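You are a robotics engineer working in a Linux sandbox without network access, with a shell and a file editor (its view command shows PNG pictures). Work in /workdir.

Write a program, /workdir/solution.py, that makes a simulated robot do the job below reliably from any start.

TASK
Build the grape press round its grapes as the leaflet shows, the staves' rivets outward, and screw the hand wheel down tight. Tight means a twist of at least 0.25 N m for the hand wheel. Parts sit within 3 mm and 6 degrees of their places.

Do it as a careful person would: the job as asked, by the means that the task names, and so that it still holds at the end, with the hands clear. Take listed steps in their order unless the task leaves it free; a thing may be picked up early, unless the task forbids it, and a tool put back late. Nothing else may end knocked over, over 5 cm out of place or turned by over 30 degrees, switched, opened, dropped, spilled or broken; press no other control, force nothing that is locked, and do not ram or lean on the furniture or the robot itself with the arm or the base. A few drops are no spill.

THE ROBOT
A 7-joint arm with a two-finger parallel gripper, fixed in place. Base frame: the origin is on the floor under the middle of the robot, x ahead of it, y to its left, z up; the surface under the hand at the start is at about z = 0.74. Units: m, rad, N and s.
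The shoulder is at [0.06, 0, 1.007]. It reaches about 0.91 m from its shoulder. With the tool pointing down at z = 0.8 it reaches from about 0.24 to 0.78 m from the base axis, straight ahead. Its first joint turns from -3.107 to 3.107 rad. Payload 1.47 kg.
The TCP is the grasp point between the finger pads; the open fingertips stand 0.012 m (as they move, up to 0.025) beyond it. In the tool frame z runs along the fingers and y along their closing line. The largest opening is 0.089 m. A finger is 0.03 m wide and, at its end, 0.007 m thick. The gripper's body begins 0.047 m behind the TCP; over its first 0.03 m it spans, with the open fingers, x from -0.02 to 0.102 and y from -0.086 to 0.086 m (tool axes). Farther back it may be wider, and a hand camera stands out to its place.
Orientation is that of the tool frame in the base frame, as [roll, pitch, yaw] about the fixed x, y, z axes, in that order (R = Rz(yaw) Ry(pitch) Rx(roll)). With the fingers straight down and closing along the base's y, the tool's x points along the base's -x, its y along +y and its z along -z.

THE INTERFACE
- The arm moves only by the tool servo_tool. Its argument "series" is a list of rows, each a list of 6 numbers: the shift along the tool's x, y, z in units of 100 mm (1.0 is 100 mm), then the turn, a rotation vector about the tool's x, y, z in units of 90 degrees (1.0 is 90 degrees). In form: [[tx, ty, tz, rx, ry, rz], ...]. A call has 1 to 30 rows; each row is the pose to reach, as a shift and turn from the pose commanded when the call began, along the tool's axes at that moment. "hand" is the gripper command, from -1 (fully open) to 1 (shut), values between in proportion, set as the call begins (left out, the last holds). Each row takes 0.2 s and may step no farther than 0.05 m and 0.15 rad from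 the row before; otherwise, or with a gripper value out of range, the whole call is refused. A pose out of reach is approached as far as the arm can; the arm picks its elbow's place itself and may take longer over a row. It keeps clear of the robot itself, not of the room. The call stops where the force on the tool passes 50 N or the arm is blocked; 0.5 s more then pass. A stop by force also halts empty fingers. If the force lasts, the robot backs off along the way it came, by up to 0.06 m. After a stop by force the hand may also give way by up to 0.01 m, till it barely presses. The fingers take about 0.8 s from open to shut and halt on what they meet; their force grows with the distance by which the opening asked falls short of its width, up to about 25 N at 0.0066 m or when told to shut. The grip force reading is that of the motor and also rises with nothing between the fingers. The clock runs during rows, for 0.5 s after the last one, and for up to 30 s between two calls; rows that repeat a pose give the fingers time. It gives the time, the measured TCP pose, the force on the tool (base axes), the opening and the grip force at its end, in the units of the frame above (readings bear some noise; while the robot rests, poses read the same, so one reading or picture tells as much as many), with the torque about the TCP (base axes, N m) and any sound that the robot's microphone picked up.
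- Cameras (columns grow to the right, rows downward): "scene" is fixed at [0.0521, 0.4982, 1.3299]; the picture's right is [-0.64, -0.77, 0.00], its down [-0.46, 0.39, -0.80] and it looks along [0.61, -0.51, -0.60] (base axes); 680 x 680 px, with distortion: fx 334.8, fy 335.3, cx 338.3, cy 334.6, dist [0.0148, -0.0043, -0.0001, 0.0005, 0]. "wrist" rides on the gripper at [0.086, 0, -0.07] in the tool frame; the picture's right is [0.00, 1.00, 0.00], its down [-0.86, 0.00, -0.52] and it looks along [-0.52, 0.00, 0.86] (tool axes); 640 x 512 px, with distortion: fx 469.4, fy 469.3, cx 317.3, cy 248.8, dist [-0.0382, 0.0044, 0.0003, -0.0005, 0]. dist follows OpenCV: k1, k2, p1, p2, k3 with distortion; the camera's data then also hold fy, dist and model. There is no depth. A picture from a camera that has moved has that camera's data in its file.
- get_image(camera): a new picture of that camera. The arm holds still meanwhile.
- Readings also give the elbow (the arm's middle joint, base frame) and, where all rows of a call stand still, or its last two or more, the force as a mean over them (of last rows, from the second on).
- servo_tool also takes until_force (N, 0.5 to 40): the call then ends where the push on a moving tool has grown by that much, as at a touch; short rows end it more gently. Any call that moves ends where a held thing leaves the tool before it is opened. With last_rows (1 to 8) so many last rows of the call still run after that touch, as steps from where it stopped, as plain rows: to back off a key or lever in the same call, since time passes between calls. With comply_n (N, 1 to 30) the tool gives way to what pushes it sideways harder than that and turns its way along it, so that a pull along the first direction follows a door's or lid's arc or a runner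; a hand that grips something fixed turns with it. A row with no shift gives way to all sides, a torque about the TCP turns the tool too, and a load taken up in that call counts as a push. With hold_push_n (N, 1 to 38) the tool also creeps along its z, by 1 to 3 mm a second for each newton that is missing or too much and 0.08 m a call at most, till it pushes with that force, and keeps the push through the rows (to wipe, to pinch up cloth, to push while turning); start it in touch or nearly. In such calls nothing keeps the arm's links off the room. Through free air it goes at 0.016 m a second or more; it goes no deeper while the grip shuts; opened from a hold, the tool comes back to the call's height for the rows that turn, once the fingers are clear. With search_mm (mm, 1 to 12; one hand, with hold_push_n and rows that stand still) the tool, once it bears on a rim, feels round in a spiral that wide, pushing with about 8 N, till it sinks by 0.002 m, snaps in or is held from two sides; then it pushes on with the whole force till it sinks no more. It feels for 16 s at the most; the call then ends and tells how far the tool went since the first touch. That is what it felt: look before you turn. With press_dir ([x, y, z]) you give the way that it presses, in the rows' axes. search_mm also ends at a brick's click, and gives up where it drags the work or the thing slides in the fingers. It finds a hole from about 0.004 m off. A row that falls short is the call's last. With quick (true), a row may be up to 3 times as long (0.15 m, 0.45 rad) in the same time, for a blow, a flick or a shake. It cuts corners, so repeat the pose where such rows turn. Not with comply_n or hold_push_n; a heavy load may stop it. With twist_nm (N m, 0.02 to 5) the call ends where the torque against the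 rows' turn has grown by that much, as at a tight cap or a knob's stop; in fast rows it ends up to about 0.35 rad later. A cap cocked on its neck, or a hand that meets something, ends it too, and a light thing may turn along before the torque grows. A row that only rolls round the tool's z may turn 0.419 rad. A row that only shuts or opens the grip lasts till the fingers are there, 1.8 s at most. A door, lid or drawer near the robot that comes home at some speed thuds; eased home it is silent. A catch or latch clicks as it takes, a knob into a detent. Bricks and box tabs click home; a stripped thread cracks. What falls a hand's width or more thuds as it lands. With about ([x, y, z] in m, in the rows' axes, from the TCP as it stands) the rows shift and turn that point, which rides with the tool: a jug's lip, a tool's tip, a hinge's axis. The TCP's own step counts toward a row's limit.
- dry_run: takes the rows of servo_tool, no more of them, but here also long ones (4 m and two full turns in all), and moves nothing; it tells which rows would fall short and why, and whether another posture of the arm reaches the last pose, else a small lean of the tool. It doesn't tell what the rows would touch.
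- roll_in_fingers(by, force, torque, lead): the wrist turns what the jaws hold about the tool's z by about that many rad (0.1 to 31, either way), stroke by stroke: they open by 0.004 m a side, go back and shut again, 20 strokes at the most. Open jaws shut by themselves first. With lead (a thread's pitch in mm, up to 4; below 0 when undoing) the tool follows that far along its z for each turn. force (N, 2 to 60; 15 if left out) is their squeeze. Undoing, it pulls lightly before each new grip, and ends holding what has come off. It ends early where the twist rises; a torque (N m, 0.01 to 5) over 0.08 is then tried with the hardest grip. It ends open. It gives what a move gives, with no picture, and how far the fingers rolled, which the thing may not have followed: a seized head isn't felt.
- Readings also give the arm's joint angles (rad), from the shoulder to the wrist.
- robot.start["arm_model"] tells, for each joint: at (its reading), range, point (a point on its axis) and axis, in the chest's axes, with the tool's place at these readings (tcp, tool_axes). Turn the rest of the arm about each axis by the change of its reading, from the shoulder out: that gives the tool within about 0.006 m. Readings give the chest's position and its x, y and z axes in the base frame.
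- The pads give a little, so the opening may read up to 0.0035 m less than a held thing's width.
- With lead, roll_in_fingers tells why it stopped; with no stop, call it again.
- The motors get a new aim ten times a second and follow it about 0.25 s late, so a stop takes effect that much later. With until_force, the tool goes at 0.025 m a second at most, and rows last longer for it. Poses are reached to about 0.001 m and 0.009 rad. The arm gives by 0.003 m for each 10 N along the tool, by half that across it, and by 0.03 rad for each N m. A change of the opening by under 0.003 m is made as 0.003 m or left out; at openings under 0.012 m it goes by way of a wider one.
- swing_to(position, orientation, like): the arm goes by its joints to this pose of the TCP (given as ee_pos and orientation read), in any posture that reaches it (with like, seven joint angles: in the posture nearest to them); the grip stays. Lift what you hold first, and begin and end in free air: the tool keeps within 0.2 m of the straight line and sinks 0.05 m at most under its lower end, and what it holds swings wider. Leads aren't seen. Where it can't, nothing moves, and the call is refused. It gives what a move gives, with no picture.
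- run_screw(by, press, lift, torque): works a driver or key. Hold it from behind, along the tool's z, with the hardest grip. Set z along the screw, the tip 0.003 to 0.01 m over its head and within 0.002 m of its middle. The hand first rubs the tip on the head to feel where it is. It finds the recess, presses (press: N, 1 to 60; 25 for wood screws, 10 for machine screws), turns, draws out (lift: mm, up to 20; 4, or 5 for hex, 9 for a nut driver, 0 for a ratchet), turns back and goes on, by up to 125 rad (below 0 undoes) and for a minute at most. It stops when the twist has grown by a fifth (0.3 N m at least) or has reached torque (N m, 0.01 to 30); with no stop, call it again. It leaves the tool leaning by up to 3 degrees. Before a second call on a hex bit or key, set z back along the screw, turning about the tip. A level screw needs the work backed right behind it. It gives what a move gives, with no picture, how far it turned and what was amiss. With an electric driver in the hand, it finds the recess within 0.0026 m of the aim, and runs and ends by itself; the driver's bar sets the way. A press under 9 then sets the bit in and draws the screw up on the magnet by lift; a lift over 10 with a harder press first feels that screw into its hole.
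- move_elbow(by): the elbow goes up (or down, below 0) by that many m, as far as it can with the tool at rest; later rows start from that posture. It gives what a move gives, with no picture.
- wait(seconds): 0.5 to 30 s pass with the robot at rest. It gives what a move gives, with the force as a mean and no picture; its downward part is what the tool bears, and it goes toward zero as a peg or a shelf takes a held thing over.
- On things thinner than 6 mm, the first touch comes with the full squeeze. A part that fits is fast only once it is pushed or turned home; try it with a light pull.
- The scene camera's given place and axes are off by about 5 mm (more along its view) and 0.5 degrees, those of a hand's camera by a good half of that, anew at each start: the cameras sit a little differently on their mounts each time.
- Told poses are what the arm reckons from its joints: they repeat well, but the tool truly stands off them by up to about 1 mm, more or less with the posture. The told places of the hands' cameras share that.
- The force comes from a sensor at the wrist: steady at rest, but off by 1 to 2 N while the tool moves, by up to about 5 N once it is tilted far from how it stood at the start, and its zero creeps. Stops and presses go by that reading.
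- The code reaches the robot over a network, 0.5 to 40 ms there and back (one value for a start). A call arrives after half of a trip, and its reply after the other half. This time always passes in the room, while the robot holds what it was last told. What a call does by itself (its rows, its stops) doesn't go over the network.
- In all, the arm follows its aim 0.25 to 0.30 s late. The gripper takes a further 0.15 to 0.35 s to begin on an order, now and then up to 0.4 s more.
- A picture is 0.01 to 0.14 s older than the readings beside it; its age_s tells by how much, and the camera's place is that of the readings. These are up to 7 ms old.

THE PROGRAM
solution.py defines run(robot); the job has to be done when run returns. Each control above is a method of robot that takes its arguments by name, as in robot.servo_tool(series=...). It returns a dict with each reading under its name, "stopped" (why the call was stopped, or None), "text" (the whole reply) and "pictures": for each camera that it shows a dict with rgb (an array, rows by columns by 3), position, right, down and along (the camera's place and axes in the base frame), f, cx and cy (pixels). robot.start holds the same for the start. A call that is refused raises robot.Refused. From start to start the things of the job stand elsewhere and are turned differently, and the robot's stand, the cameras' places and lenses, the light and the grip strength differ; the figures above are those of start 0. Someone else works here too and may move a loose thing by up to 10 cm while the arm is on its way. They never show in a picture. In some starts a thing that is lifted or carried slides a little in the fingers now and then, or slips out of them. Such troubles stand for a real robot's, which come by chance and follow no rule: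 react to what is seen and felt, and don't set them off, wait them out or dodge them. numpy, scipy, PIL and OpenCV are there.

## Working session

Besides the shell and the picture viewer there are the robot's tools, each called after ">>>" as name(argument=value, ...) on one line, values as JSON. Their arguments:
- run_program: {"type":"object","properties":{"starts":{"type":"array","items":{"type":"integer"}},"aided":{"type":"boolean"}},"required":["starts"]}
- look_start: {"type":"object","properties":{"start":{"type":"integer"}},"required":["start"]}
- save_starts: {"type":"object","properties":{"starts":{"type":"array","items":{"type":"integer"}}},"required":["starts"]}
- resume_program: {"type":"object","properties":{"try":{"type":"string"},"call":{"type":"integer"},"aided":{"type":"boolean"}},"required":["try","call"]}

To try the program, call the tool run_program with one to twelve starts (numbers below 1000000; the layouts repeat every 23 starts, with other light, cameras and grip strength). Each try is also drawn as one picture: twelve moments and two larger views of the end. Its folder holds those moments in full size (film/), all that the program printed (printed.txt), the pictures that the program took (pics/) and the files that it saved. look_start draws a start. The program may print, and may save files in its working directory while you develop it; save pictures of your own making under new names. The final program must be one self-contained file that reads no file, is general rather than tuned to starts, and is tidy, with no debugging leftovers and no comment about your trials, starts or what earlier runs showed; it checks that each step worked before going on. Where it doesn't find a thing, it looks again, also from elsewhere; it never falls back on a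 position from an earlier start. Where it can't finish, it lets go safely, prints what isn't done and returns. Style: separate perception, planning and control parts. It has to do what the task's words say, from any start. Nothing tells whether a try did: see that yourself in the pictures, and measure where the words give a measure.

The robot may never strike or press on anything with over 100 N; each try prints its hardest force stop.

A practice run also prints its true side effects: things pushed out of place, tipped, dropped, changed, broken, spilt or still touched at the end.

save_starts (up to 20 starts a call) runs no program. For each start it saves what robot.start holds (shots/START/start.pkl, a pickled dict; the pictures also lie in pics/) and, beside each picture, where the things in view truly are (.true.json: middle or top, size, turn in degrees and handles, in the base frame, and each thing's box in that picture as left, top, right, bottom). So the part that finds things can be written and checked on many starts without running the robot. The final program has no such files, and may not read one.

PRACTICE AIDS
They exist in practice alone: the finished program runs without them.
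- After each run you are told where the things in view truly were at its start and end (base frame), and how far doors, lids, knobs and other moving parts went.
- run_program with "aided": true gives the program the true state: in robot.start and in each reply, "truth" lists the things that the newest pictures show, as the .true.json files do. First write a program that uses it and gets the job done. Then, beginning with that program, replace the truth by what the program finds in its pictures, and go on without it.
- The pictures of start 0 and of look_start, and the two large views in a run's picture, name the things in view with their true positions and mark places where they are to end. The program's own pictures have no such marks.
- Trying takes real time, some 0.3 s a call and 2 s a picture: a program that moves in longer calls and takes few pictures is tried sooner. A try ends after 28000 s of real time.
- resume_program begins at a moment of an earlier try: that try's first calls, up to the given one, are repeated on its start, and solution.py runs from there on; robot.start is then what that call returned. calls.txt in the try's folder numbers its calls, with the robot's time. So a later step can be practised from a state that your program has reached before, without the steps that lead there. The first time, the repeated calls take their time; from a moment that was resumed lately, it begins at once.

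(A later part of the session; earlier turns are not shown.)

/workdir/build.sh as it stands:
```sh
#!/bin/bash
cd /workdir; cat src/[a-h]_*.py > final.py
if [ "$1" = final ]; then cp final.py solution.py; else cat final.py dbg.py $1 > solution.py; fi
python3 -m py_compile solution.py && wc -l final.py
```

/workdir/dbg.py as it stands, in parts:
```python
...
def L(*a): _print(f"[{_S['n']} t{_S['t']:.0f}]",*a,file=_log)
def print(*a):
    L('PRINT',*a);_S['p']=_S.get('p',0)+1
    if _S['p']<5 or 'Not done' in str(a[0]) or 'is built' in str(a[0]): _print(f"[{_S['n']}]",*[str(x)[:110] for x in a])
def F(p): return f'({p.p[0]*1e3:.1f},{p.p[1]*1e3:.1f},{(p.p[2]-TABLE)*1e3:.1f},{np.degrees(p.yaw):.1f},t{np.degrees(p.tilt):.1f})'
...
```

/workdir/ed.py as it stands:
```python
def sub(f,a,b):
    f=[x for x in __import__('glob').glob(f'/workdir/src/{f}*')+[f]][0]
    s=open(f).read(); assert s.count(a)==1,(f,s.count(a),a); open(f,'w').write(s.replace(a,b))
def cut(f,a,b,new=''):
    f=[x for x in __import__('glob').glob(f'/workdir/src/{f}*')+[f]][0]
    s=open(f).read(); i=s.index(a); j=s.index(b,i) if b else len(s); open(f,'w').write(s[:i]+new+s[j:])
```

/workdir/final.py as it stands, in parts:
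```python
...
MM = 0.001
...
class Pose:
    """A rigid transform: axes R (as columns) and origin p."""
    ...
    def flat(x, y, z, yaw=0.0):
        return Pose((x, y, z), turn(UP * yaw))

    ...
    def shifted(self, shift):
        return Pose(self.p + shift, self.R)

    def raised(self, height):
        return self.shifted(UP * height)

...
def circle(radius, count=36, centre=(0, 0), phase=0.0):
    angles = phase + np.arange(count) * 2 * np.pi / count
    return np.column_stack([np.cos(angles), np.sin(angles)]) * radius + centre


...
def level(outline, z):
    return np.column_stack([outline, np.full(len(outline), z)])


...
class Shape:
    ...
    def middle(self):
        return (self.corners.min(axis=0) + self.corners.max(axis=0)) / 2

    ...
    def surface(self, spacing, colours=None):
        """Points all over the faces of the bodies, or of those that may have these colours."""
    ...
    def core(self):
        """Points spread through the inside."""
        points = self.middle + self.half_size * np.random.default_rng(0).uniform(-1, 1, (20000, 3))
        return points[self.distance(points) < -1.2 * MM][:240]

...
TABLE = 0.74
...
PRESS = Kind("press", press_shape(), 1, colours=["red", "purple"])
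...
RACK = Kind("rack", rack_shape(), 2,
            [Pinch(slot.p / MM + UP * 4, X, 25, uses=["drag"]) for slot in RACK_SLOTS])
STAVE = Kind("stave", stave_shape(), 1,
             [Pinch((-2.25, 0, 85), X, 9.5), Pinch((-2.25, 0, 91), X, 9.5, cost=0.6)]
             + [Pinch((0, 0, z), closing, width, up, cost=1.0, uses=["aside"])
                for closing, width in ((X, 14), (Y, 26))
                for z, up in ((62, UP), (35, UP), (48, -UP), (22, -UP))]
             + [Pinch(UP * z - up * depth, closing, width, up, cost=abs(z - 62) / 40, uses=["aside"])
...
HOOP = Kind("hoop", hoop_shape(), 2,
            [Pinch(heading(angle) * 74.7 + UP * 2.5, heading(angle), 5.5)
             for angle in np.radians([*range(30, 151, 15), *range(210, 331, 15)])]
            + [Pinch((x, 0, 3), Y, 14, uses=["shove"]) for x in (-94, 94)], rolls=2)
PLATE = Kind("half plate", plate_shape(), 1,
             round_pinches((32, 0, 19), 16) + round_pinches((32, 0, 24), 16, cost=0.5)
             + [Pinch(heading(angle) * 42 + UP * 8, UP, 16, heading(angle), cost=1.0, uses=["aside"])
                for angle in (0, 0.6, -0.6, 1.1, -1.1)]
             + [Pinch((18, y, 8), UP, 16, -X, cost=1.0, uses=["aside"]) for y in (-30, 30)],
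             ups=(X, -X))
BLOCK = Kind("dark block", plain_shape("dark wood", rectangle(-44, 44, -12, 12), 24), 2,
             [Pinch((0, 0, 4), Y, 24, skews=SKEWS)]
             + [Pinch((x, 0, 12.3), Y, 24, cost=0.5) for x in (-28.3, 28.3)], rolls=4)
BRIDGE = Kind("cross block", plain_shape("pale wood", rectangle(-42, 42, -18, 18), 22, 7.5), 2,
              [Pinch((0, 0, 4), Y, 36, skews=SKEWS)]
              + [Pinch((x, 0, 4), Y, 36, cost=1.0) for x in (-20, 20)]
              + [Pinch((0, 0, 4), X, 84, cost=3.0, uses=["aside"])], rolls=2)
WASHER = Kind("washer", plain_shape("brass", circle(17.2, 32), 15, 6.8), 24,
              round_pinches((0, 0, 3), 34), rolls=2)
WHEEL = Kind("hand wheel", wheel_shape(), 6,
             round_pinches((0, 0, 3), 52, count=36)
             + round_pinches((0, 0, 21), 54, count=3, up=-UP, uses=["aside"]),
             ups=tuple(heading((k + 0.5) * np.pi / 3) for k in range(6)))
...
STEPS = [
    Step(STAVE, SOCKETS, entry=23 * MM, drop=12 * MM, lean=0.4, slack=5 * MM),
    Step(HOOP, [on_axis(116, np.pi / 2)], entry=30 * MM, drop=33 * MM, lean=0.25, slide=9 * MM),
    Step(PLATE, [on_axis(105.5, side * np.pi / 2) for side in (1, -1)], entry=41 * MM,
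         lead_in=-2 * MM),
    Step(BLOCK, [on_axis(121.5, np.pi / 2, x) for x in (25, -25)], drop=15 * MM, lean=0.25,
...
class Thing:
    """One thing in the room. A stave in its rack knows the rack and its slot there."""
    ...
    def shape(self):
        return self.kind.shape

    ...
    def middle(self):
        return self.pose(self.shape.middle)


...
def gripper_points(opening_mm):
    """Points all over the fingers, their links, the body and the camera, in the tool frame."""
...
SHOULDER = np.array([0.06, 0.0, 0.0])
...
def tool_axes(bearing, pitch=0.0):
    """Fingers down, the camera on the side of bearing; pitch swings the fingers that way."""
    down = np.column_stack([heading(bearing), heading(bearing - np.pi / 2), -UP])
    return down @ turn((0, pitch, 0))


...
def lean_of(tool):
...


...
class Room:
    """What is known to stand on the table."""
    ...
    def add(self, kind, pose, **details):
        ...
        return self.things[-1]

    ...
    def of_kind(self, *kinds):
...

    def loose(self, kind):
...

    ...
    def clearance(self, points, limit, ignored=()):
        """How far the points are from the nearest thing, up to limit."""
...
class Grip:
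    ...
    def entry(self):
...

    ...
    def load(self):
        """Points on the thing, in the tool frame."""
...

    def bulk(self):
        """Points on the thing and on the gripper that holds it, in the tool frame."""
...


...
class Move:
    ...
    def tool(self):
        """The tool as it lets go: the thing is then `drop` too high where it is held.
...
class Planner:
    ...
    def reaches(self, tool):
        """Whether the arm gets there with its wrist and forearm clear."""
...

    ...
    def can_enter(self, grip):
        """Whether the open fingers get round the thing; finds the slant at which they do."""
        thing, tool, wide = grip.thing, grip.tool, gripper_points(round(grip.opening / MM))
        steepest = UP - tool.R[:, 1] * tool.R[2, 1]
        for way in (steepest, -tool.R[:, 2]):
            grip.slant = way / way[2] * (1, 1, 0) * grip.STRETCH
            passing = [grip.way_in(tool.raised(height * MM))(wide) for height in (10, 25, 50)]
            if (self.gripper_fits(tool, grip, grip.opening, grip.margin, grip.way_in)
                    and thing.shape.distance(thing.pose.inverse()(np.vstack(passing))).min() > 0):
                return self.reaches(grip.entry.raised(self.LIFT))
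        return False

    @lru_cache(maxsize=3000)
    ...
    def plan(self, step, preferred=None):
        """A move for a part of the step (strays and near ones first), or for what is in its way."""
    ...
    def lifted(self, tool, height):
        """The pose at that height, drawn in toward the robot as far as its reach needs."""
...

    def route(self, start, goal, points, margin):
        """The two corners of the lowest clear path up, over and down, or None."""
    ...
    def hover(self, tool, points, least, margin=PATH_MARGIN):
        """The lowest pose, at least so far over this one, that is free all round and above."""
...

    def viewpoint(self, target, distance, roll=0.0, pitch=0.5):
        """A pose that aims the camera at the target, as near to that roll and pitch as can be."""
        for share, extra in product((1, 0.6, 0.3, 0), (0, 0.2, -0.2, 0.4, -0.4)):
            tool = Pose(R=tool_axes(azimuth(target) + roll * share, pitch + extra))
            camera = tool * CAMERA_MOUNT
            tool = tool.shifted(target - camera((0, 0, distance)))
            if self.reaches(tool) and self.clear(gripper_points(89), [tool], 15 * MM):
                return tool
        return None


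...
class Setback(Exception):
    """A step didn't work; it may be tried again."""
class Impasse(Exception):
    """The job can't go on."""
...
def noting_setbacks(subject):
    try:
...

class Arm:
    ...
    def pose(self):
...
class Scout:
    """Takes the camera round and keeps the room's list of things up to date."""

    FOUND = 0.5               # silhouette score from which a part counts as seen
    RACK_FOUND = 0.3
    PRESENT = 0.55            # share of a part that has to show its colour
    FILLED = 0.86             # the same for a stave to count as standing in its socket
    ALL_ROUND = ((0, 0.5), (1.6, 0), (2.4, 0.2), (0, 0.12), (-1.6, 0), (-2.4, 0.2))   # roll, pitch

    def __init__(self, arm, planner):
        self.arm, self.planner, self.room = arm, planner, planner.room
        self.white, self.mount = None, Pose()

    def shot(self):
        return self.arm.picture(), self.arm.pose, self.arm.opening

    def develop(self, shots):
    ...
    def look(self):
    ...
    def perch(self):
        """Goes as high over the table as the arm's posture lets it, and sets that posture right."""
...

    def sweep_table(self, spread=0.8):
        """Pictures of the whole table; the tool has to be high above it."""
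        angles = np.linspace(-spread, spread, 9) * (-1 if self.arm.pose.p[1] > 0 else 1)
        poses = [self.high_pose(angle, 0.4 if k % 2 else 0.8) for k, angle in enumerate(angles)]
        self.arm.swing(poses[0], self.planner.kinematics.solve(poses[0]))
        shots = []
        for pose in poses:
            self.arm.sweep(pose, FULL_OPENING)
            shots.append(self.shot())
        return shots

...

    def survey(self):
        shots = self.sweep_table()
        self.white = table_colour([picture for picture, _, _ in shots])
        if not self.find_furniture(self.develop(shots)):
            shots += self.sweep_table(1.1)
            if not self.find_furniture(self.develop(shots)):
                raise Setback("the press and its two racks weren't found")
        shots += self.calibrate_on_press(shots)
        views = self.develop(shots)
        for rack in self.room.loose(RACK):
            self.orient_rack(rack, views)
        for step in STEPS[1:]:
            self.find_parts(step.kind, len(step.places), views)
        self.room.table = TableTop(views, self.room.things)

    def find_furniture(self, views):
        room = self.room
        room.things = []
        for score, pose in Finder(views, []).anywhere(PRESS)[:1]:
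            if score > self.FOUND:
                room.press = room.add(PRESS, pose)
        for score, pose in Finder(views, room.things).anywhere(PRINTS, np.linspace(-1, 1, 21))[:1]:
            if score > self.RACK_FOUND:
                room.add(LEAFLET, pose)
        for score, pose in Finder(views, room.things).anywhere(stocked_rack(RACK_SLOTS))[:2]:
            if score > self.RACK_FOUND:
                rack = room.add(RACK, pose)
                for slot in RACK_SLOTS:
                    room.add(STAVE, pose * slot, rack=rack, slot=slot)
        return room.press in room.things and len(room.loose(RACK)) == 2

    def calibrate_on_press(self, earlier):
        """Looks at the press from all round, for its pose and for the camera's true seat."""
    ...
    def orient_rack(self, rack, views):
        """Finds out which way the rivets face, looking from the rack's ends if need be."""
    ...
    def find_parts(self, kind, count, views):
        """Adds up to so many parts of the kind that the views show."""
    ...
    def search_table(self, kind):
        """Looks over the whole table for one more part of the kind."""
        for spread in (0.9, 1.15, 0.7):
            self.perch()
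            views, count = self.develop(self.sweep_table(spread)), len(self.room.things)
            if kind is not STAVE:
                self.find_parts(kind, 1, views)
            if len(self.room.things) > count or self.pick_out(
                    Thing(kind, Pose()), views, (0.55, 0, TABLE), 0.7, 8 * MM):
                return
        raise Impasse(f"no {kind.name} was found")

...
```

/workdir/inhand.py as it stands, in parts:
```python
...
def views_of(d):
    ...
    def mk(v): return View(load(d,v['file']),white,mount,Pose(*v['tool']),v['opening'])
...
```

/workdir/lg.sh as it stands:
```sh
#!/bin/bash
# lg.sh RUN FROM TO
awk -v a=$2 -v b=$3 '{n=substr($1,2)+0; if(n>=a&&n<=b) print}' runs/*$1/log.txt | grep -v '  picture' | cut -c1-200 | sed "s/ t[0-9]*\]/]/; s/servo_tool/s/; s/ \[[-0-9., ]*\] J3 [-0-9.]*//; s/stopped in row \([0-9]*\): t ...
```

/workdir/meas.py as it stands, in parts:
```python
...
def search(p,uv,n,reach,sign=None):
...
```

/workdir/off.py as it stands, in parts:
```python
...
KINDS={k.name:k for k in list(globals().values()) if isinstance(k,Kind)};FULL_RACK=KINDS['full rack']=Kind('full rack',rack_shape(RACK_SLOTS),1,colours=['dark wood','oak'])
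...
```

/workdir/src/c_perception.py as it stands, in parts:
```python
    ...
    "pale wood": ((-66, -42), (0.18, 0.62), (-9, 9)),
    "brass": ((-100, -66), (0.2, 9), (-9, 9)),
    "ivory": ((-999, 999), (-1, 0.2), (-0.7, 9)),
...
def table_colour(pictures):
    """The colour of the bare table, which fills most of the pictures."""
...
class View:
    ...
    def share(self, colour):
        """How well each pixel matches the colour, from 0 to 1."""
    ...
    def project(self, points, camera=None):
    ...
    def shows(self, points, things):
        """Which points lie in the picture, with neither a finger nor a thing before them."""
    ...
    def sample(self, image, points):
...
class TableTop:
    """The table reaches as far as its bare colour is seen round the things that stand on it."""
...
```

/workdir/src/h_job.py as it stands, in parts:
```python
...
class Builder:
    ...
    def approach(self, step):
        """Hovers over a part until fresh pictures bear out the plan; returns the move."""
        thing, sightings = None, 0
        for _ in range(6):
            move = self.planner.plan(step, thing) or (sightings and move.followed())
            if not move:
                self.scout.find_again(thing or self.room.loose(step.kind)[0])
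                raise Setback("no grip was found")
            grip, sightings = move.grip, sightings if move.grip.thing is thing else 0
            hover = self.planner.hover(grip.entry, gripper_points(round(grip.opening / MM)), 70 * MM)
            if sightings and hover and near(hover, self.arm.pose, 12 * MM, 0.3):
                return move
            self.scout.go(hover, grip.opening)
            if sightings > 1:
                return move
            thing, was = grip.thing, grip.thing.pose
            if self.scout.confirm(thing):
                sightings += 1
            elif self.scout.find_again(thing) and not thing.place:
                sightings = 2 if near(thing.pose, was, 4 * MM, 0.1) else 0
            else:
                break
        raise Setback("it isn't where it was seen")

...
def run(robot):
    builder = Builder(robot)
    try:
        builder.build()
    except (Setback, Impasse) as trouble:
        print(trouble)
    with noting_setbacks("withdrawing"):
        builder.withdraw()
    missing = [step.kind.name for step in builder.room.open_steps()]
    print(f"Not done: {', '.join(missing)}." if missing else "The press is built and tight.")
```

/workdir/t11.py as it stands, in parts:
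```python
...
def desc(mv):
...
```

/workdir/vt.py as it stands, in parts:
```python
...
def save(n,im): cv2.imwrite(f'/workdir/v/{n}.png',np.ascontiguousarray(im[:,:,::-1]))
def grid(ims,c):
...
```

View /workdir/v/a.png

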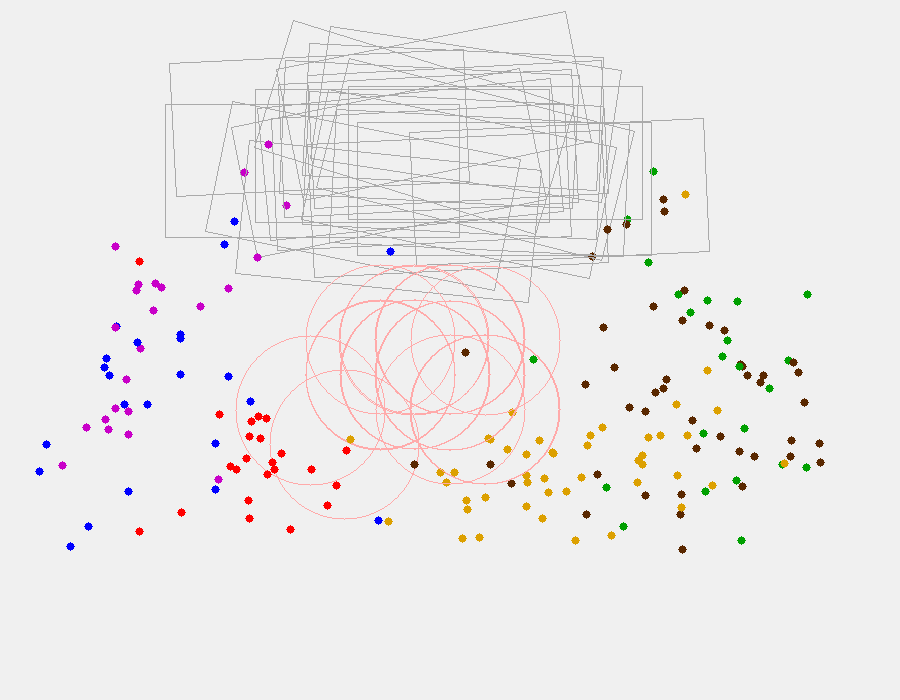

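```bash
cd /workdir && cat t9.py | head -24; cat > t45.py <<'E'
from t15 import *
# MC over new placements: t45.py SEED N
W=pickle.load(open('v/layouts.pkl','rb'))
class Tab:
    def inland(self,P):
        P=np.atleast_2d(P);return np.clip(np.minimum(np.minimum(P[:,0]-0.26,1.1-P[:,0]),0.68-abs(P[:,1])),0,9)
def make(seed,far=0.7):
    rng=np.random.default_rng(seed);l=int(rng.integers(23));room=Room();room.table=Tab()
    room.things=[Thing(KINDS[n],Pose(p,R)) for n,p,R in W[l]];room.press=room.of_kind(PRESS)[0]
    si=int(rng.integers(1,7));step=STEPS[si];th=room.loose(step.kind)[0]
    for _ in range(5000):
        p=np.array([rng.uniform(.3,.88),rng.uniform(-.6,.6),TABLE]);r=np.linalg.norm((p-SHOULDER)[:2])
        if r>0.86 or r<far: continue
        th.pose=Pose.flat(*p,rng.uniform(0,7));th.pose=th.pose.shifted((p-th.middle)*(1,1,0))
        if room.clearance(th.pose(th.shape.surface(4*MM)),0.05,[th])>0.017 and np.linalg.norm((th.middle-room.press.middle)[:2])>0.13: break
    for s in STEPS[:si]:
        for t,pl in zip(room.loose(s.kind),s.places): t.pose=room.press.pose*pl;t.place=pl
    return l,room,step,th
def trial(seed,far):
    l,room,step,th=make(seed,far);pl=Planner(kin,room);out=[];t0=time.time();at=Pose((.5,0,1.1),tool_axes(0))
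    head=f'{seed} L{l} {th.kind.name} {F(th.pose)} r{np.linalg.norm((th.middle-SHOULDER)[:2]):.3f} gap{room.clearance(th.pose(th.shape.surface(4*MM)),0.1,[th])*1e3:.0f}'
    for o in room.loose(step.kind):
        if o is not th: room.things.remove(o)
    for k in range(5):
        mv=pl.plan(step,th)
        if mv is None: out.append('FAIL');break
        g=mv.grip;tag=('rake' if g.width==0 else 'slide' if mv.slides else 'aside' if mv.place is None else 'direct')+f'{lean_of(g.tool):.1f}'
        pts=gripper_points(round(g.opening/MM));h=pl.hover(g.entry,pts,0.07)
        if h is None or pl.route(at,h,pts,pl.PATH_MARGIN) is None: tag+='NOROUTE1'
        if not mv.slides:
            room.held=g.thing;h=pl.hover(mv.tool,g.bulk(),0.03,pl.CARRY_MARGIN)
            if h is None or pl.route(g.tool.shifted(g.escape).raised(.022),h,g.bulk(),pl.CARRY_MARGIN) is None: tag+='NOROUTE2'
            room.held=None
        out.append(tag+('' if g.thing is th else '('+g.thing.kind.name+')'));g.thing.pose=mv.goal;g.thing.made_way=g.thing is not th
        if mv.place is not None: break
    else: out.append('FAIL')
    s=' '.join(out);print('BAD' if 'FAIL' in s or 'NOR' in s else 'ok',head,s,f'{time.time()-t0:.0f}s',flush=True)
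if __name__=='__main__':
    for seed in range(int(sys.argv[1]),int(sys.argv[1])+int(sys.argv[2])): trial(seed,float(sys.argv[3]))
E
export OMP_NUM_THREADS=1; (timeout 560 python3 t45.py 0 200 0.72 > /tmp/mc0.txt 2>&1 & timeout 560 python3 t45.py 1000 200 0.72 > /tmp/mc1.txt 2>&1; wait); cat /tmp/mc0.txt /tmp/mc1.txt | awk '{print $1,$4}' | sort | uniq -c; grep -hv ^ok /tmp/mc0.txt /tmp/mc1.txt | head -50
```

```text
from inhand import *
from start0model import S0
kin=Kinematics(S0)
def room_at(v):
    room=Room()
    for n,p,R,pl in v['things']:
        t=room.add(KINDS[n],Pose(p,R));t.place=Pose() if pl else None
    room.press=room.things[0];room.table=v.get("table")
    for t in room.things:
        if t.place: room.note_place(t)
    return room
if __name__=='__main__':
  for run,n in (('021_start73',309),('021_start69',410),('021_start71',385)):
    V,mk=views_of('runs/'+run);v=[x for x in V if x['n']==n][0];room=room_at(v);pl=Planner(kin,room)
    name,hp,hR,w,rp,rR=v['hold'];tool=Pose(*v['tool'])
    th=min(room.loose(BLOCK),key=lambda t:0)
    for hold in (Pose(hp,hR),Pose(rp,rR)):
        g=Grip(th,w,hold,tool);room.held=th
        goal=min((room.press.pose*p*Pose.flat(0,0,0,f) for p in STEPS[3].places for f in (0,np.pi)),key=lambda q:np.linalg.norm((q*hold).p-tool.p)+np.linalg.norm(turn_vector((q*hold).R@tool.R.T)))
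        for drop in (9,10,11,12,14,18):
            m=Move(g,goal,None,True,drop*MM);out=[]
            for t in room.without():
                d=min(t.shape.distance(t.pose.inverse()(m.tool.raised(h*MM)(gripper_points(round(g.release/MM))))).min() for h in (0,10,25,45))
                if d<0.005: out.append(f'{t.kind.name} {d*1e3:.1f}')
      1 BAD hand
     63 ok cross
     62 ok dark
     61 ok half
     84 ok hand
     60 ok hoop
     69 ok washer
BAD 1122 L18 hand wheel (876.4,102.0,0.0,-76.3) r0.823 gap18 aside0.9NOROUTE1 direct0.0 2s
```

```bash
cd /workdir && cat > t46.py <<'E'
from t45 import *
from top import topview
l,room,step,th=make(int(sys.argv[1]),float(sys.argv[2]));pl=Planner(kin,room)
mv=pl.plan(step,th);g=mv.grip;pts=gripper_points(round(g.opening/MM));h=pl.hover(g.entry,pts,0.07)
print(desc(mv),h and F(h),g.margin,[round(room.clearance(g.entry.raised(z*MM)(pts),0.05)*1e3,1) for z in range(0,300,20)])
if h: print([(z,(lambda p:p and F(p))(pl.lifted(h,z))) for z in (0.9,1.0,1.1,1.2)])
E
OMP_NUM_THREADS=1 python3 t46.py 1122 0.72
```

```text
aside (876.4,102.0,0.0,-76.3)->(604.7,372.7,0.0,0.0) lean 0.92 tool (869.0,108.4,28.4,-41.3) drop 0 None 0.004 [np.float64(5.3), np.float64(5.3), np.float64(5.3), np.float64(5.3), np.float64(5.3), np.float64(5.3), np.float64(5.3), np.float64(5.3), np.float64(5.3), np.float64(5.3), np.float64(5.3), np.float64(5.3), np.float64(7.9), np.float64(13.1), np.float64(20.2)]
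```

```bash
cd /workdir && python3 - <<'E'
from ed import *
sub('e_','''                return self.reaches(grip.entry.raised(self.LIFT))
        return False
''','''                return self.reaches(grip.entry.raised(self.LIFT)) and self.lookout(grip) is not None
        return False
''')
sub('e_','''    def viewpoint(self, target''','''    def lookout(self, grip):
        """Where the open fingers wait over a grip while the camera has a last look."""
        return self.hover(grip.entry, gripper_points(round(grip.opening / MM)), 70 * MM)

    def viewpoint(self, target''')
sub('h_','''            hover = self.planner.hover(grip.entry, gripper_points(round(grip.opening / MM)), 70 * MM)
''','''            hover = self.planner.lookout(grip)
''')
E
export OMP_NUM_THREADS=1; python3 t46.py 1122 0.72; (timeout 540 python3 t45.py 2000 300 0.78 > /tmp/mc0.txt 2>&1 & timeout 540 python3 t45.py 3000 600 0.2 > /tmp/mc1.txt 2>&1; wait); cat /tmp/mc0.txt /tmp/mc1.txt | awk '{print $1,$4}' | sort | uniq -c; grep -hv ^ok /tmp/mc0.txt /tmp/mc1.txt | head -50
```

```text
rake (876.4,102.0,0.0,-76.3)->(809.2,121.6,0.0,-76.3) lean 1.04 tool (906.4,101.5,41.2,-16.3) drop 0 (906.4,101.5,191.2,-16.3) 0.0 [np.float64(2.4), np.float64(6.1), np.float64(6.1), np.float64(6.1), np.float64(6.1), np.float64(6.1), np.float64(6.1), np.float64(6.1), np.float64(10.7), np.float64(10.7), np.float64(13.7), np.float64(16.4), np.float64(22.5), np.float64(36.6), 50.0]
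[(0.9, '(906.4,101.5,160.0,-16.3)'), (1.0, '(906.4,101.5,260.0,-16.3)'), (1.1, '(906.4,101.5,360.0,-16.3)'), (1.2, '(876.6,98.0,460.0,-16.3)')]
      1 BAD dark
    122 ok cross
    139 ok dark
    130 ok half
    117 ok hand
    128 ok hoop
    123 ok washer
BAD 2117 L3 dark block (866.5,-297.2,0.0,-97.0) r0.860 gap34 FAIL 7s
```

```bash
cd /workdir && cat > t47.py <<'E'
import glob,re,numpy as np,collections
nat=[];tot=collections.Counter()
for d in sorted(glob.glob('runs/0[234]*')):
    try: Ls=open(d+'/log.txt').read().split('\n')
    except Exception: continue
    if int(d[5:8])<21 or 'INJECTED' in open(d+'/solution.py').read() or not any('calibrate' in l for l in Ls): continue
    c=[l for l in Ls if ' calibrate ' in l][0];px,py=map(float,re.search(r'\(([-\d.]+),([-\d.]+)',c).groups())
    end='built' if any('is built' in l for l in Ls) else 'FAILED';tot[d[5:8],end]+=1;ev=[]
    for i,l in enumerate(Ls):
        if 'PRINT' in l and 'left the fingers' in l:
            m=[x for x in Ls[:i] if 'servo_tool' in x][-1];x,y,z=map(float,re.search(r'\} \(([-\d.]+),([-\d.]+),([-\d.]+)',m).groups())
            b=next((x for x in Ls[i:i+400] if 'best_pose' in x and 'NONE' not in x),None)
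            lz=b and re.search(r'\(([-\d.]+),([-\d.]+),([-\d.]+)',b).groups()
            k=l.split('PRINT ')[1].split(':')[0]
            ev.append(f"{k}@{np.hypot(x-px,y-py):.0f}->"+(f'{np.hypot(float(lz[0])-px,float(lz[1])-py):.0f}z{float(lz[2]):.0f}' if lz else '?'))
    if ev or end=='FAILED': print(d[5:],end,' '.join(ev))
print(sorted(tot.items()))
E
python3 t47.py
```

```text
021_start68 FAILED half plate@215->230z16
021_start69 FAILED stave@169->213z29 dark block@400->406z0 dark block@377->390z0
021_start70 FAILED stave@83->120z0 dark block@222->237z0
021_start71 built stave@210->214z14 dark block@413->418z0 dark block@213->225z0
021_start72 FAILED half plate@177->182z16
022_start69 built washer@385->385z0
022_start70 built half plate@327->431z0
022_start75 built half plate@307->352z0
022_start78 FAILED 
031_start149 built half plate@481->466z-2
031_start150 built stave@141->148z41 half plate@299->275z0
031_start151 built cross block@508->507z0
031_start154 FAILED stave@151->153z13
031_start157 built dark block@413->417z0
036_start177 FAILED stave@88->128z11
036_start178 FAILED 
037_start189 FAILED 
037_start191 FAILED 
037_start192 FAILED 
037_start194 built dark block@416->404z0
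037_start195 built half plate@204->221z33 dark block@276->379z0 hand wheel@327->334z0
037_start196 built stave@84->192z6 half plate@190->185z0
037_start198 built dark block@363->377z0
037_start199 FAILED 
040_start262 built dark block@158->196z0
040_start267 built dark block@335->369z0 dark block@384->390z0
040_start269 built hand wheel@401->339z24
[(('021', 'FAILED'), 4), (('021', 'built'), 2), (('022', 'FAILED'), 1), (('022', 'built'), 7), (('031', 'FAILED'), 1), (('031', 'built'), 11), (('036', 'FAILED'), 2), (('036', 'built'), 10), (('037', 'FAILED'), 4), (('037', 'built'), 8), (('040', 'built'), 12)]
```

```bash
cd /workdir && cat > t48.py <<'E'
import glob,re,numpy as np,collections
S=collections.defaultdict(list);seen=set()
for d in sorted(glob.glob('runs/0[234]*'),reverse=True):
    try: Ls=open(d+'/log.txt').read().split('\n')
    except Exception: continue
    s=d.split('start')[1]
    if int(d[5:8])<24 or s in seen: continue
    seen.add(s);done=set()
    for l in Ls[:260]:
        m=re.search(r'anywhere ([a-z\' ]+?) (\d.*)',l)
        if m and m[1] not in done:
            done.add(m[1]);sc=[float(x) for x in re.findall(r'(-?\d\.\d\d)\(',m[2])]+[0,0,0];n={'rack':2,'half plate':2,'dark block':2}.get(m[1],1)
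            S[m[1]].append((sc[n-1],sc[n],s))
        m=re.search(r'calibrate .* (\d\.\d\d) ',l)
        if m: S['cal'].append((float(m[1]),0,s))
for k,v in S.items():
    print(k,len(v),'lowest true',[(a,s) for a,b,s in sorted(v)[:4]],'highest false',[(b,s) for a,b,s in sorted(v,key=lambda x:-x[1])[:3]],'least gap',min((round(a-b,2),s) for a,b,s in v))
E
python3 t48.py
```

```text
press 91 lowest true [(0.73, '171'), (0.74, '260'), (0.74, '97'), (0.75, '95')] highest false [(0.13, '166'), (0.12, '189'), (0.12, '184')] least gap (0.63, '165')
leaflet's pictures 91 lowest true [(0.48, '190'), (0.5, '259'), (0.52, '96'), (0.53, '199')] highest false [(0.44, '262'), (0.44, '147'), (0.43, '193')] least gap (0.11, '190')
rack 91 lowest true [(0.49, '88'), (0.5, '264'), (0.52, '97'), (0.53, '173')] highest false [(0.33, '197'), (0.3, '266'), (0.3, '174')] least gap (0.27, '97')
cal 91 lowest true [(0.9, '160'), (0.9, '177'), (0.91, '260'), (0.92, '150')] highest false [(0, '270'), (0, '269'), (0, '268')] least gap (0.9, '160')
hoop 91 lowest true [(0.78, '162'), (0.79, '186'), (0.8, '212'), (0.8, '183')] highest false [(0.28, '266'), (0.28, '197'), (0.28, '105')] least gap (0.53, '105')
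half plate 91 lowest true [(0.85, '97'), (0.87, '259'), (0.88, '103'), (0.88, '167')] highest false [(0.64, '186'), (0.63, '159'), (0.63, '163')] least gap (0.23, '97')
dark block 91 lowest true [(0.81, '87'), (0.82, '157'), (0.82, '95'), (0.82, '202')] highest false [(0.55, '153'), (0.54, '107'), (0.51, '268')] least gap (0.32, '107')
cross block 91 lowest true [(0.83, '169'), (0.85, '218'), (0.85, '163'), (0.85, '260')] highest false [(0.66, '97'), (0.66, '93'), (0.65, '195')] least gap (0.2, '97')
washer 91 lowest true [(0.56, '178'), (0.59, '152'), (0.6, '155'), (0.62, '105')] highest false [(0, '270'), (0, '269'), (0, '268')] least gap (0.56, '178')
hand wheel 91 lowest true [(0.81, '193'), (0.83, '164'), (0.83, '202'), (0.84, '105')] highest false [(0.48, '194'), (0.48, '148'), (0.48, '102')] least gap (0.39, '102')
```

```bash
cd /workdir && for k in washer "hand wheel" hoop "half plate" "dark block" "cross block" rack; do echo -n "$k: "; cat runs/03[1-7]*/log.txt runs/040*/log.txt | grep "near $k " | sed "s/.*near $k //" | awk '{print $1}' | sort -n | awk '{a[NR]=$1} END{printf "n%d  ",NR; for(i=1;i<=12;i++) printf "%s ",a[i]; printf "... p10 %s med %s\n",a[int(NR*.1)],a[int(NR/2)]}'; done; grep -H "near washer 0.[2-6]" runs/03[1-7]*/log.txt runs/040*/log.txt | cut -c1-100 | head -20
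```

```text
washer: n56  0.11 0.21 0.52 0.56 0.74 0.75 0.77 0.78 0.80 0.80 0.80 0.80 ... p10 0.74 med 0.83
hand wheel: n87  0.26 0.81 0.82 0.82 0.82 0.82 0.83 0.83 0.83 0.83 0.84 0.85 ... p10 0.83 med 0.87
hoop: n61  0.51 0.52 0.54 0.54 0.55 0.55 0.56 0.57 0.57 0.57 0.57 0.57 ... p10 0.55 med 0.59
half plate: n178  0.81 0.84 0.86 0.87 0.88 0.88 0.88 0.88 0.89 0.89 0.89 0.89 ... p10 0.89 med 0.91
dark block: n145  0.69 0.73 0.74 0.77 0.78 0.81 0.83 0.85 0.86 0.86 0.86 0.86 ... p10 0.87 med 0.88
cross block: n55  0.87 0.88 0.88 0.89 0.89 0.89 0.89 0.89 0.90 0.90 0.90 0.90 ... p10 0.89 med 0.91
rack: n835  0.29 0.56 0.57 0.58 0.59 0.59 0.59 0.60 0.60 0.60 0.60 0.60 ... p10 0.64 med 0.72
runs/031_start149/log.txt:[367 t710] near washer 0.21 d[-3.0, 0.0, 0.0]r[0.0, 0.0, 0.0] 0.0s
runs/035_start159/log.txt:[524 t982] near washer 0.56 d[0.0, 0.0, 0.0]r[0.0, 0.0, -5.7] 0.0s
runs/036_start182/log.txt:[368 t699] near washer 0.52 d[0.0, 0.0, 0.0]r[-0.0, -0.0, 5.7] 0.0s
```

```bash
cd /workdir && grep -H "near washer 0.1" runs/03[1-7]*/log.txt runs/040*/log.txt | cut -c1-100; ./lg.sh 031_start149 365 372 | cut -c1-150; cat > t49.py <<'E'
from inhand import *
ims=[]
for a in sys.argv[1:]:
    r,n=a.split(':');V,mk=views_of('runs/'+r);v=min(V,key=lambda v:abs(v['n']-int(n)));view=mk(v)
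    t=[Thing(KINDS[k],Pose(p,R)) for k,p,R,_ in v['things'] if k=='washer'][0]
    u=view.project(t.middle[None])[0].astype(int);s=np.s_[max(u[1]-60,0):u[1]+60,max(u[0]-60,0):u[0]+60]
    im=np.clip(view.rgb*150,0,255).astype(np.uint8)[s];sh=np.repeat((view.share('brass')[s]*255).astype(np.uint8)[...,None],3,2)
    ims.append(cv2.resize(np.vstack([im,sh]),(240,480)))
    top=t.pose(level(circle(12,24),15)*MM);print(a,[np.percentile(view.sample(x,top),[10,50,90]).round(2).tolist() for x in view.tones],view.sample(view.raw,top).mean(0).round(),view.white.round())
save('a',grid(ims,len(ims)))
E
OMP_NUM_THREADS=1 python3 t49.py 031_start149:367 035_start159:524 036_start182:368 036_start178:1 031_start152:1 2>&1 | tail
```

```text
runs/037_start195/log.txt:[463 t1020] near washer 0.11 d[-4.5, -3.0, 0.0]r[0.0, 0.0, 0.0] 0.0s
[365] s 7 {h-0.17} (726.1,287.1,263.3,29.2,t13.6) w52.0 F [-0.2,-0.9,-1.2] 
[366] s 5 {} (766.6,307.0,101.0,29.2,t13.8) w52.0 F [-0.2,-1.4,-1.0] 
[367] near washer 0.21 d[-3.0,0.0,0.0]r[0.0,0.0,0.0]
[367] refine washer (769.0,307.5,0.0,-0.6,t0.0) fit 0.76 d[0.2,0.1,0.0]r[-0.0,0.0,-0.0]
[367] next_move washer from (769.0,307.5,0.0,-0.6,t0.0) lean 0.24 roll 0.1 open 52 to (600.9,99.9,167.5,-14.9,t0.0) drop 0 
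[368] s 2 {h-0.17} (767.4,306.4,100.7,29.7,t13.8) w52.0 F [-0.2,-1.4,-1.5] 
[369] s 16 {uf5.0} (766.6,306.5,30.0,29.7,t13.8) w52.0 F [0.0,-0.8,-1.0] 
[370] s 3 {h1.0} (766.7,306.6,30.3,29.7,t13.8) w34.7 F [-0.4,-0.8,-1.1] 
[371] s 5 {uf15.0} (766.9,306.5,52.3,29.7,t13.8) w34.7 F [-0.6,-1.2,-2.5] 
[372] s 12 {} (739.8,294.9,255.1,29.7,t13.8) w34.7 F [-0.4,-1.1,-2.3] 
031_start149:367 [[-72.15, -71.63, -71.0], [0.6, 0.61, 0.64], [-0.44, -0.35, -0.19]] [105.  86.  46.] [123. 124. 123.]
035_start159:524 [[-68.1, -66.68, -64.22], [0.63, 0.66, 0.69], [-0.66, -0.59, -0.52]] [87. 77. 44.] [126. 147. 160.]
036_start182:368 [[-67.91, -66.52, -64.44], [0.67, 0.72, 0.73], [-0.61, -0.57, -0.55]] [101.  76.  40.] [141. 143. 152.]
Traceback (most recent call last):
  File "/workdir/t49.py", line 5, in <module>
    t=[Thing(KINDS[k],Pose(p,R)) for k,p,R,_ in v['things'] if k=='washer'][0]
      ~~~~~~~~~~~~~~~~~~~~~~~~~~~~~~~~~~~~~~~~~~~~~~~~~~~~~~~~~~~~~~~~~~~~~^^^
IndexError: list index out of range
```

```bash
cd /workdir && cat > t50.py <<'E'
from inhand import *
# colour statistics of things per start, in the survey views and the close views
out=[];seen=set();part=int(sys.argv[1])
ds=[]
for d in sorted(glob.glob('runs/0[234]*'),reverse=True):
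    s=d.split('start')[1]
    if int(d[5:8])<24 or s in seen or not os.path.exists(d+'/views.pkl'): continue
    seen.add(s);ds.append(d)
for d in ds[part::2]:
    try: V,mk=views_of(d)
    except Exception: continue
    if len(V)<21: continue
    T=[Thing(KINDS[k],Pose(p,R)) for k,p,R,_ in V[17]['things']]
    if len(T)<24: continue
    acc={}
    for v in V[:15]:
        view=mk(v)
        for t in T:
            if t.kind in (WASHER,BRIDGE,PLATE,STAVE,BLOCK,WHEEL,HOOP):
                P=t.pose(t.shape.core[:60]);P=P[view.shows(P,[o for o in T if o is not t and np.linalg.norm(o.middle-t.middle)<0.3])]
                if len(P)>5: acc.setdefault(t.kind.name,[]).append(np.column_stack([view.sample(x,P) for x in view.tones]+[view.sample(view.share(t.kind.colours[0]),P)]))
    out.append((d,{k:np.vstack(a) for k,a in acc.items()}))
pickle.dump(out,open(f'v/colours{part}.pkl','wb'))
E
export OMP_NUM_THREADS=1; (timeout 560 python3 t50.py 0 & timeout 560 python3 t50.py 1; wait) 2>&1 | tail -5; cat > t51.py <<'E'
import pickle,numpy as np
C=pickle.load(open('v/colours0.pkl','rb'))+pickle.load(open('v/colours1.pkl','rb'));print(len(C))
for k in C[0][1]:
    A=np.array([np.percentile(c[k],[15,50,85],axis=0) for d,c in C if k in c]);M=np.array([c[k][:,3].mean() for d,c in C if k in c])
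    print(k,'hue p15min/medmin/medmax/p85max',A[:,0,0].min().round(),A[:,1,0].min().round(),A[:,1,0].max().round(),A[:,2,0].max().round(),'sat',*[x.round(2) for x in (A[:,0,1].min(),A[:,1,1].min(),A[:,1,1].max(),A[:,2,1].max())],'bri',*[x.round(2) for x in (A[:,0,2].min(),A[:,1,2].min(),A[:,1,2].max(),A[:,2,2].max())],'share',np.sort(M)[:3].round(2))
E
python3 t51.py
```

```text
84
stave hue p15min/medmin/medmax/p85max -54.0 -51.0 -47.0 -42.0 sat 0.37 0.46 0.53 0.62 bri -1.13 -0.72 -0.42 -0.08 share [0.83 0.84 0.85]
hoop hue p15min/medmin/medmax/p85max -9.0 -7.0 -2.0 -0.0 sat 0.52 0.68 0.86 1.02 bri -1.48 -1.06 -0.78 -0.59 share [0.99 0.99 0.99]
half plate hue p15min/medmin/medmax/p85max -89.0 -76.0 -51.0 -49.0 sat 0.28 0.3 0.39 0.42 bri -0.17 0.16 0.31 0.4 share [0.98 0.99 0.99]
washer hue p15min/medmin/medmax/p85max -89.0 -81.0 -68.0 -66.0 sat 0.37 0.52 0.69 0.77 bri -0.86 -0.54 0.14 0.34 share [0.72 0.76 0.77]
hand wheel hue p15min/medmin/medmax/p85max -10.0 -9.0 -2.0 1.0 sat 0.55 0.65 1.04 1.13 bri -1.48 -0.95 -0.66 -0.49 share [0.93 0.96 0.96]
dark block hue p15min/medmin/medmax/p85max -38.0 -36.0 -30.0 -28.0 sat 0.26 0.28 0.33 0.36 bri -1.09 -0.61 -0.29 -0.23 share [0.96 0.97 0.97]
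cross block hue p15min/medmin/medmax/p85max -105.0 -96.0 -50.0 -48.0 sat 0.24 0.27 0.4 0.43 bri -0.77 0.06 0.43 0.49 share [0.94 0.94 0.95]
```

```bash
cd /workdir && python3 - <<'E'
from ed import *
sub('c_','"brass": ((-100, -66),','"brass": ((-100, -61),')
cut('g_','    def survey(self):','    def find_furniture','''    def survey(self):
        """Finds the press, the racks and the parts; looks again from elsewhere if need be."""
        for spread in self.SPREADS:
            with noting_setbacks("surveying"):
                return self.take_stock(self.sweep_table(spread))
            self.perch()
        raise Impasse("the press and its two racks weren't found")

    def take_stock(self, shots):
        self.white = table_colour([picture for picture, _, _ in shots])
        if not self.find_furniture(self.develop(shots)):
            raise Setback("the press or a rack isn't in sight")
        views = self.develop(shots + self.calibrate_on_press(shots))
        for rack in self.room.loose(RACK):
            self.orient_rack(rack, views)
        for step in STEPS[1:]:
            self.find_parts(step.kind, len(step.places), views)
        self.room.table = TableTop(views, self.room.things)

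''')
sub('g_','def sweep_table(self, spread=0.8):','def sweep_table(self, spread):')
sub('g_','''    ALL_ROUND = (''','''    SPREADS = (0.8, 1.1, 0.65)                # how far a sweep over the table goes to either side
    ALL_ROUND = (''')
sub('g_','for spread in (0.9, 1.15, 0.7):','for spread in self.SPREADS:')
sub('h_','''    except (Setback, Impasse) as trouble:
        print(trouble)
''','''    except Exception as trouble:      # whatever it is, the hand has to let go and get clear
        print(f"Stopped: {trouble}")
''')
E
grep -n "sweep_table\|survey" src/*.py dbg.py; ./build.sh
```

```text
src/g_scout.py:78:    def sweep_table(self, spread):
src/g_scout.py:89:    # ---- the first survey
src/g_scout.py:91:    def survey(self):
src/g_scout.py:94:            with noting_setbacks("surveying"):
src/g_scout.py:95:                return self.take_stock(self.sweep_table(spread))
src/g_scout.py:232:            views, count = self.develop(self.sweep_table(spread)), len(self.room.things)
src/h_job.py:22:        self.scout.survey()
2581 final.py
```

```bash
cd /workdir && cat >> dbg.py <<'E'
_build0=Builder.build
def _build(self):
    try: _build0(self)
    except (Setback,Impasse): raise
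    except Exception: L('PRINT TRACE',__import__('traceback').format_exc());raise
Builder.build=_build
E
./build.sh
```

```text
2581 final.py
```

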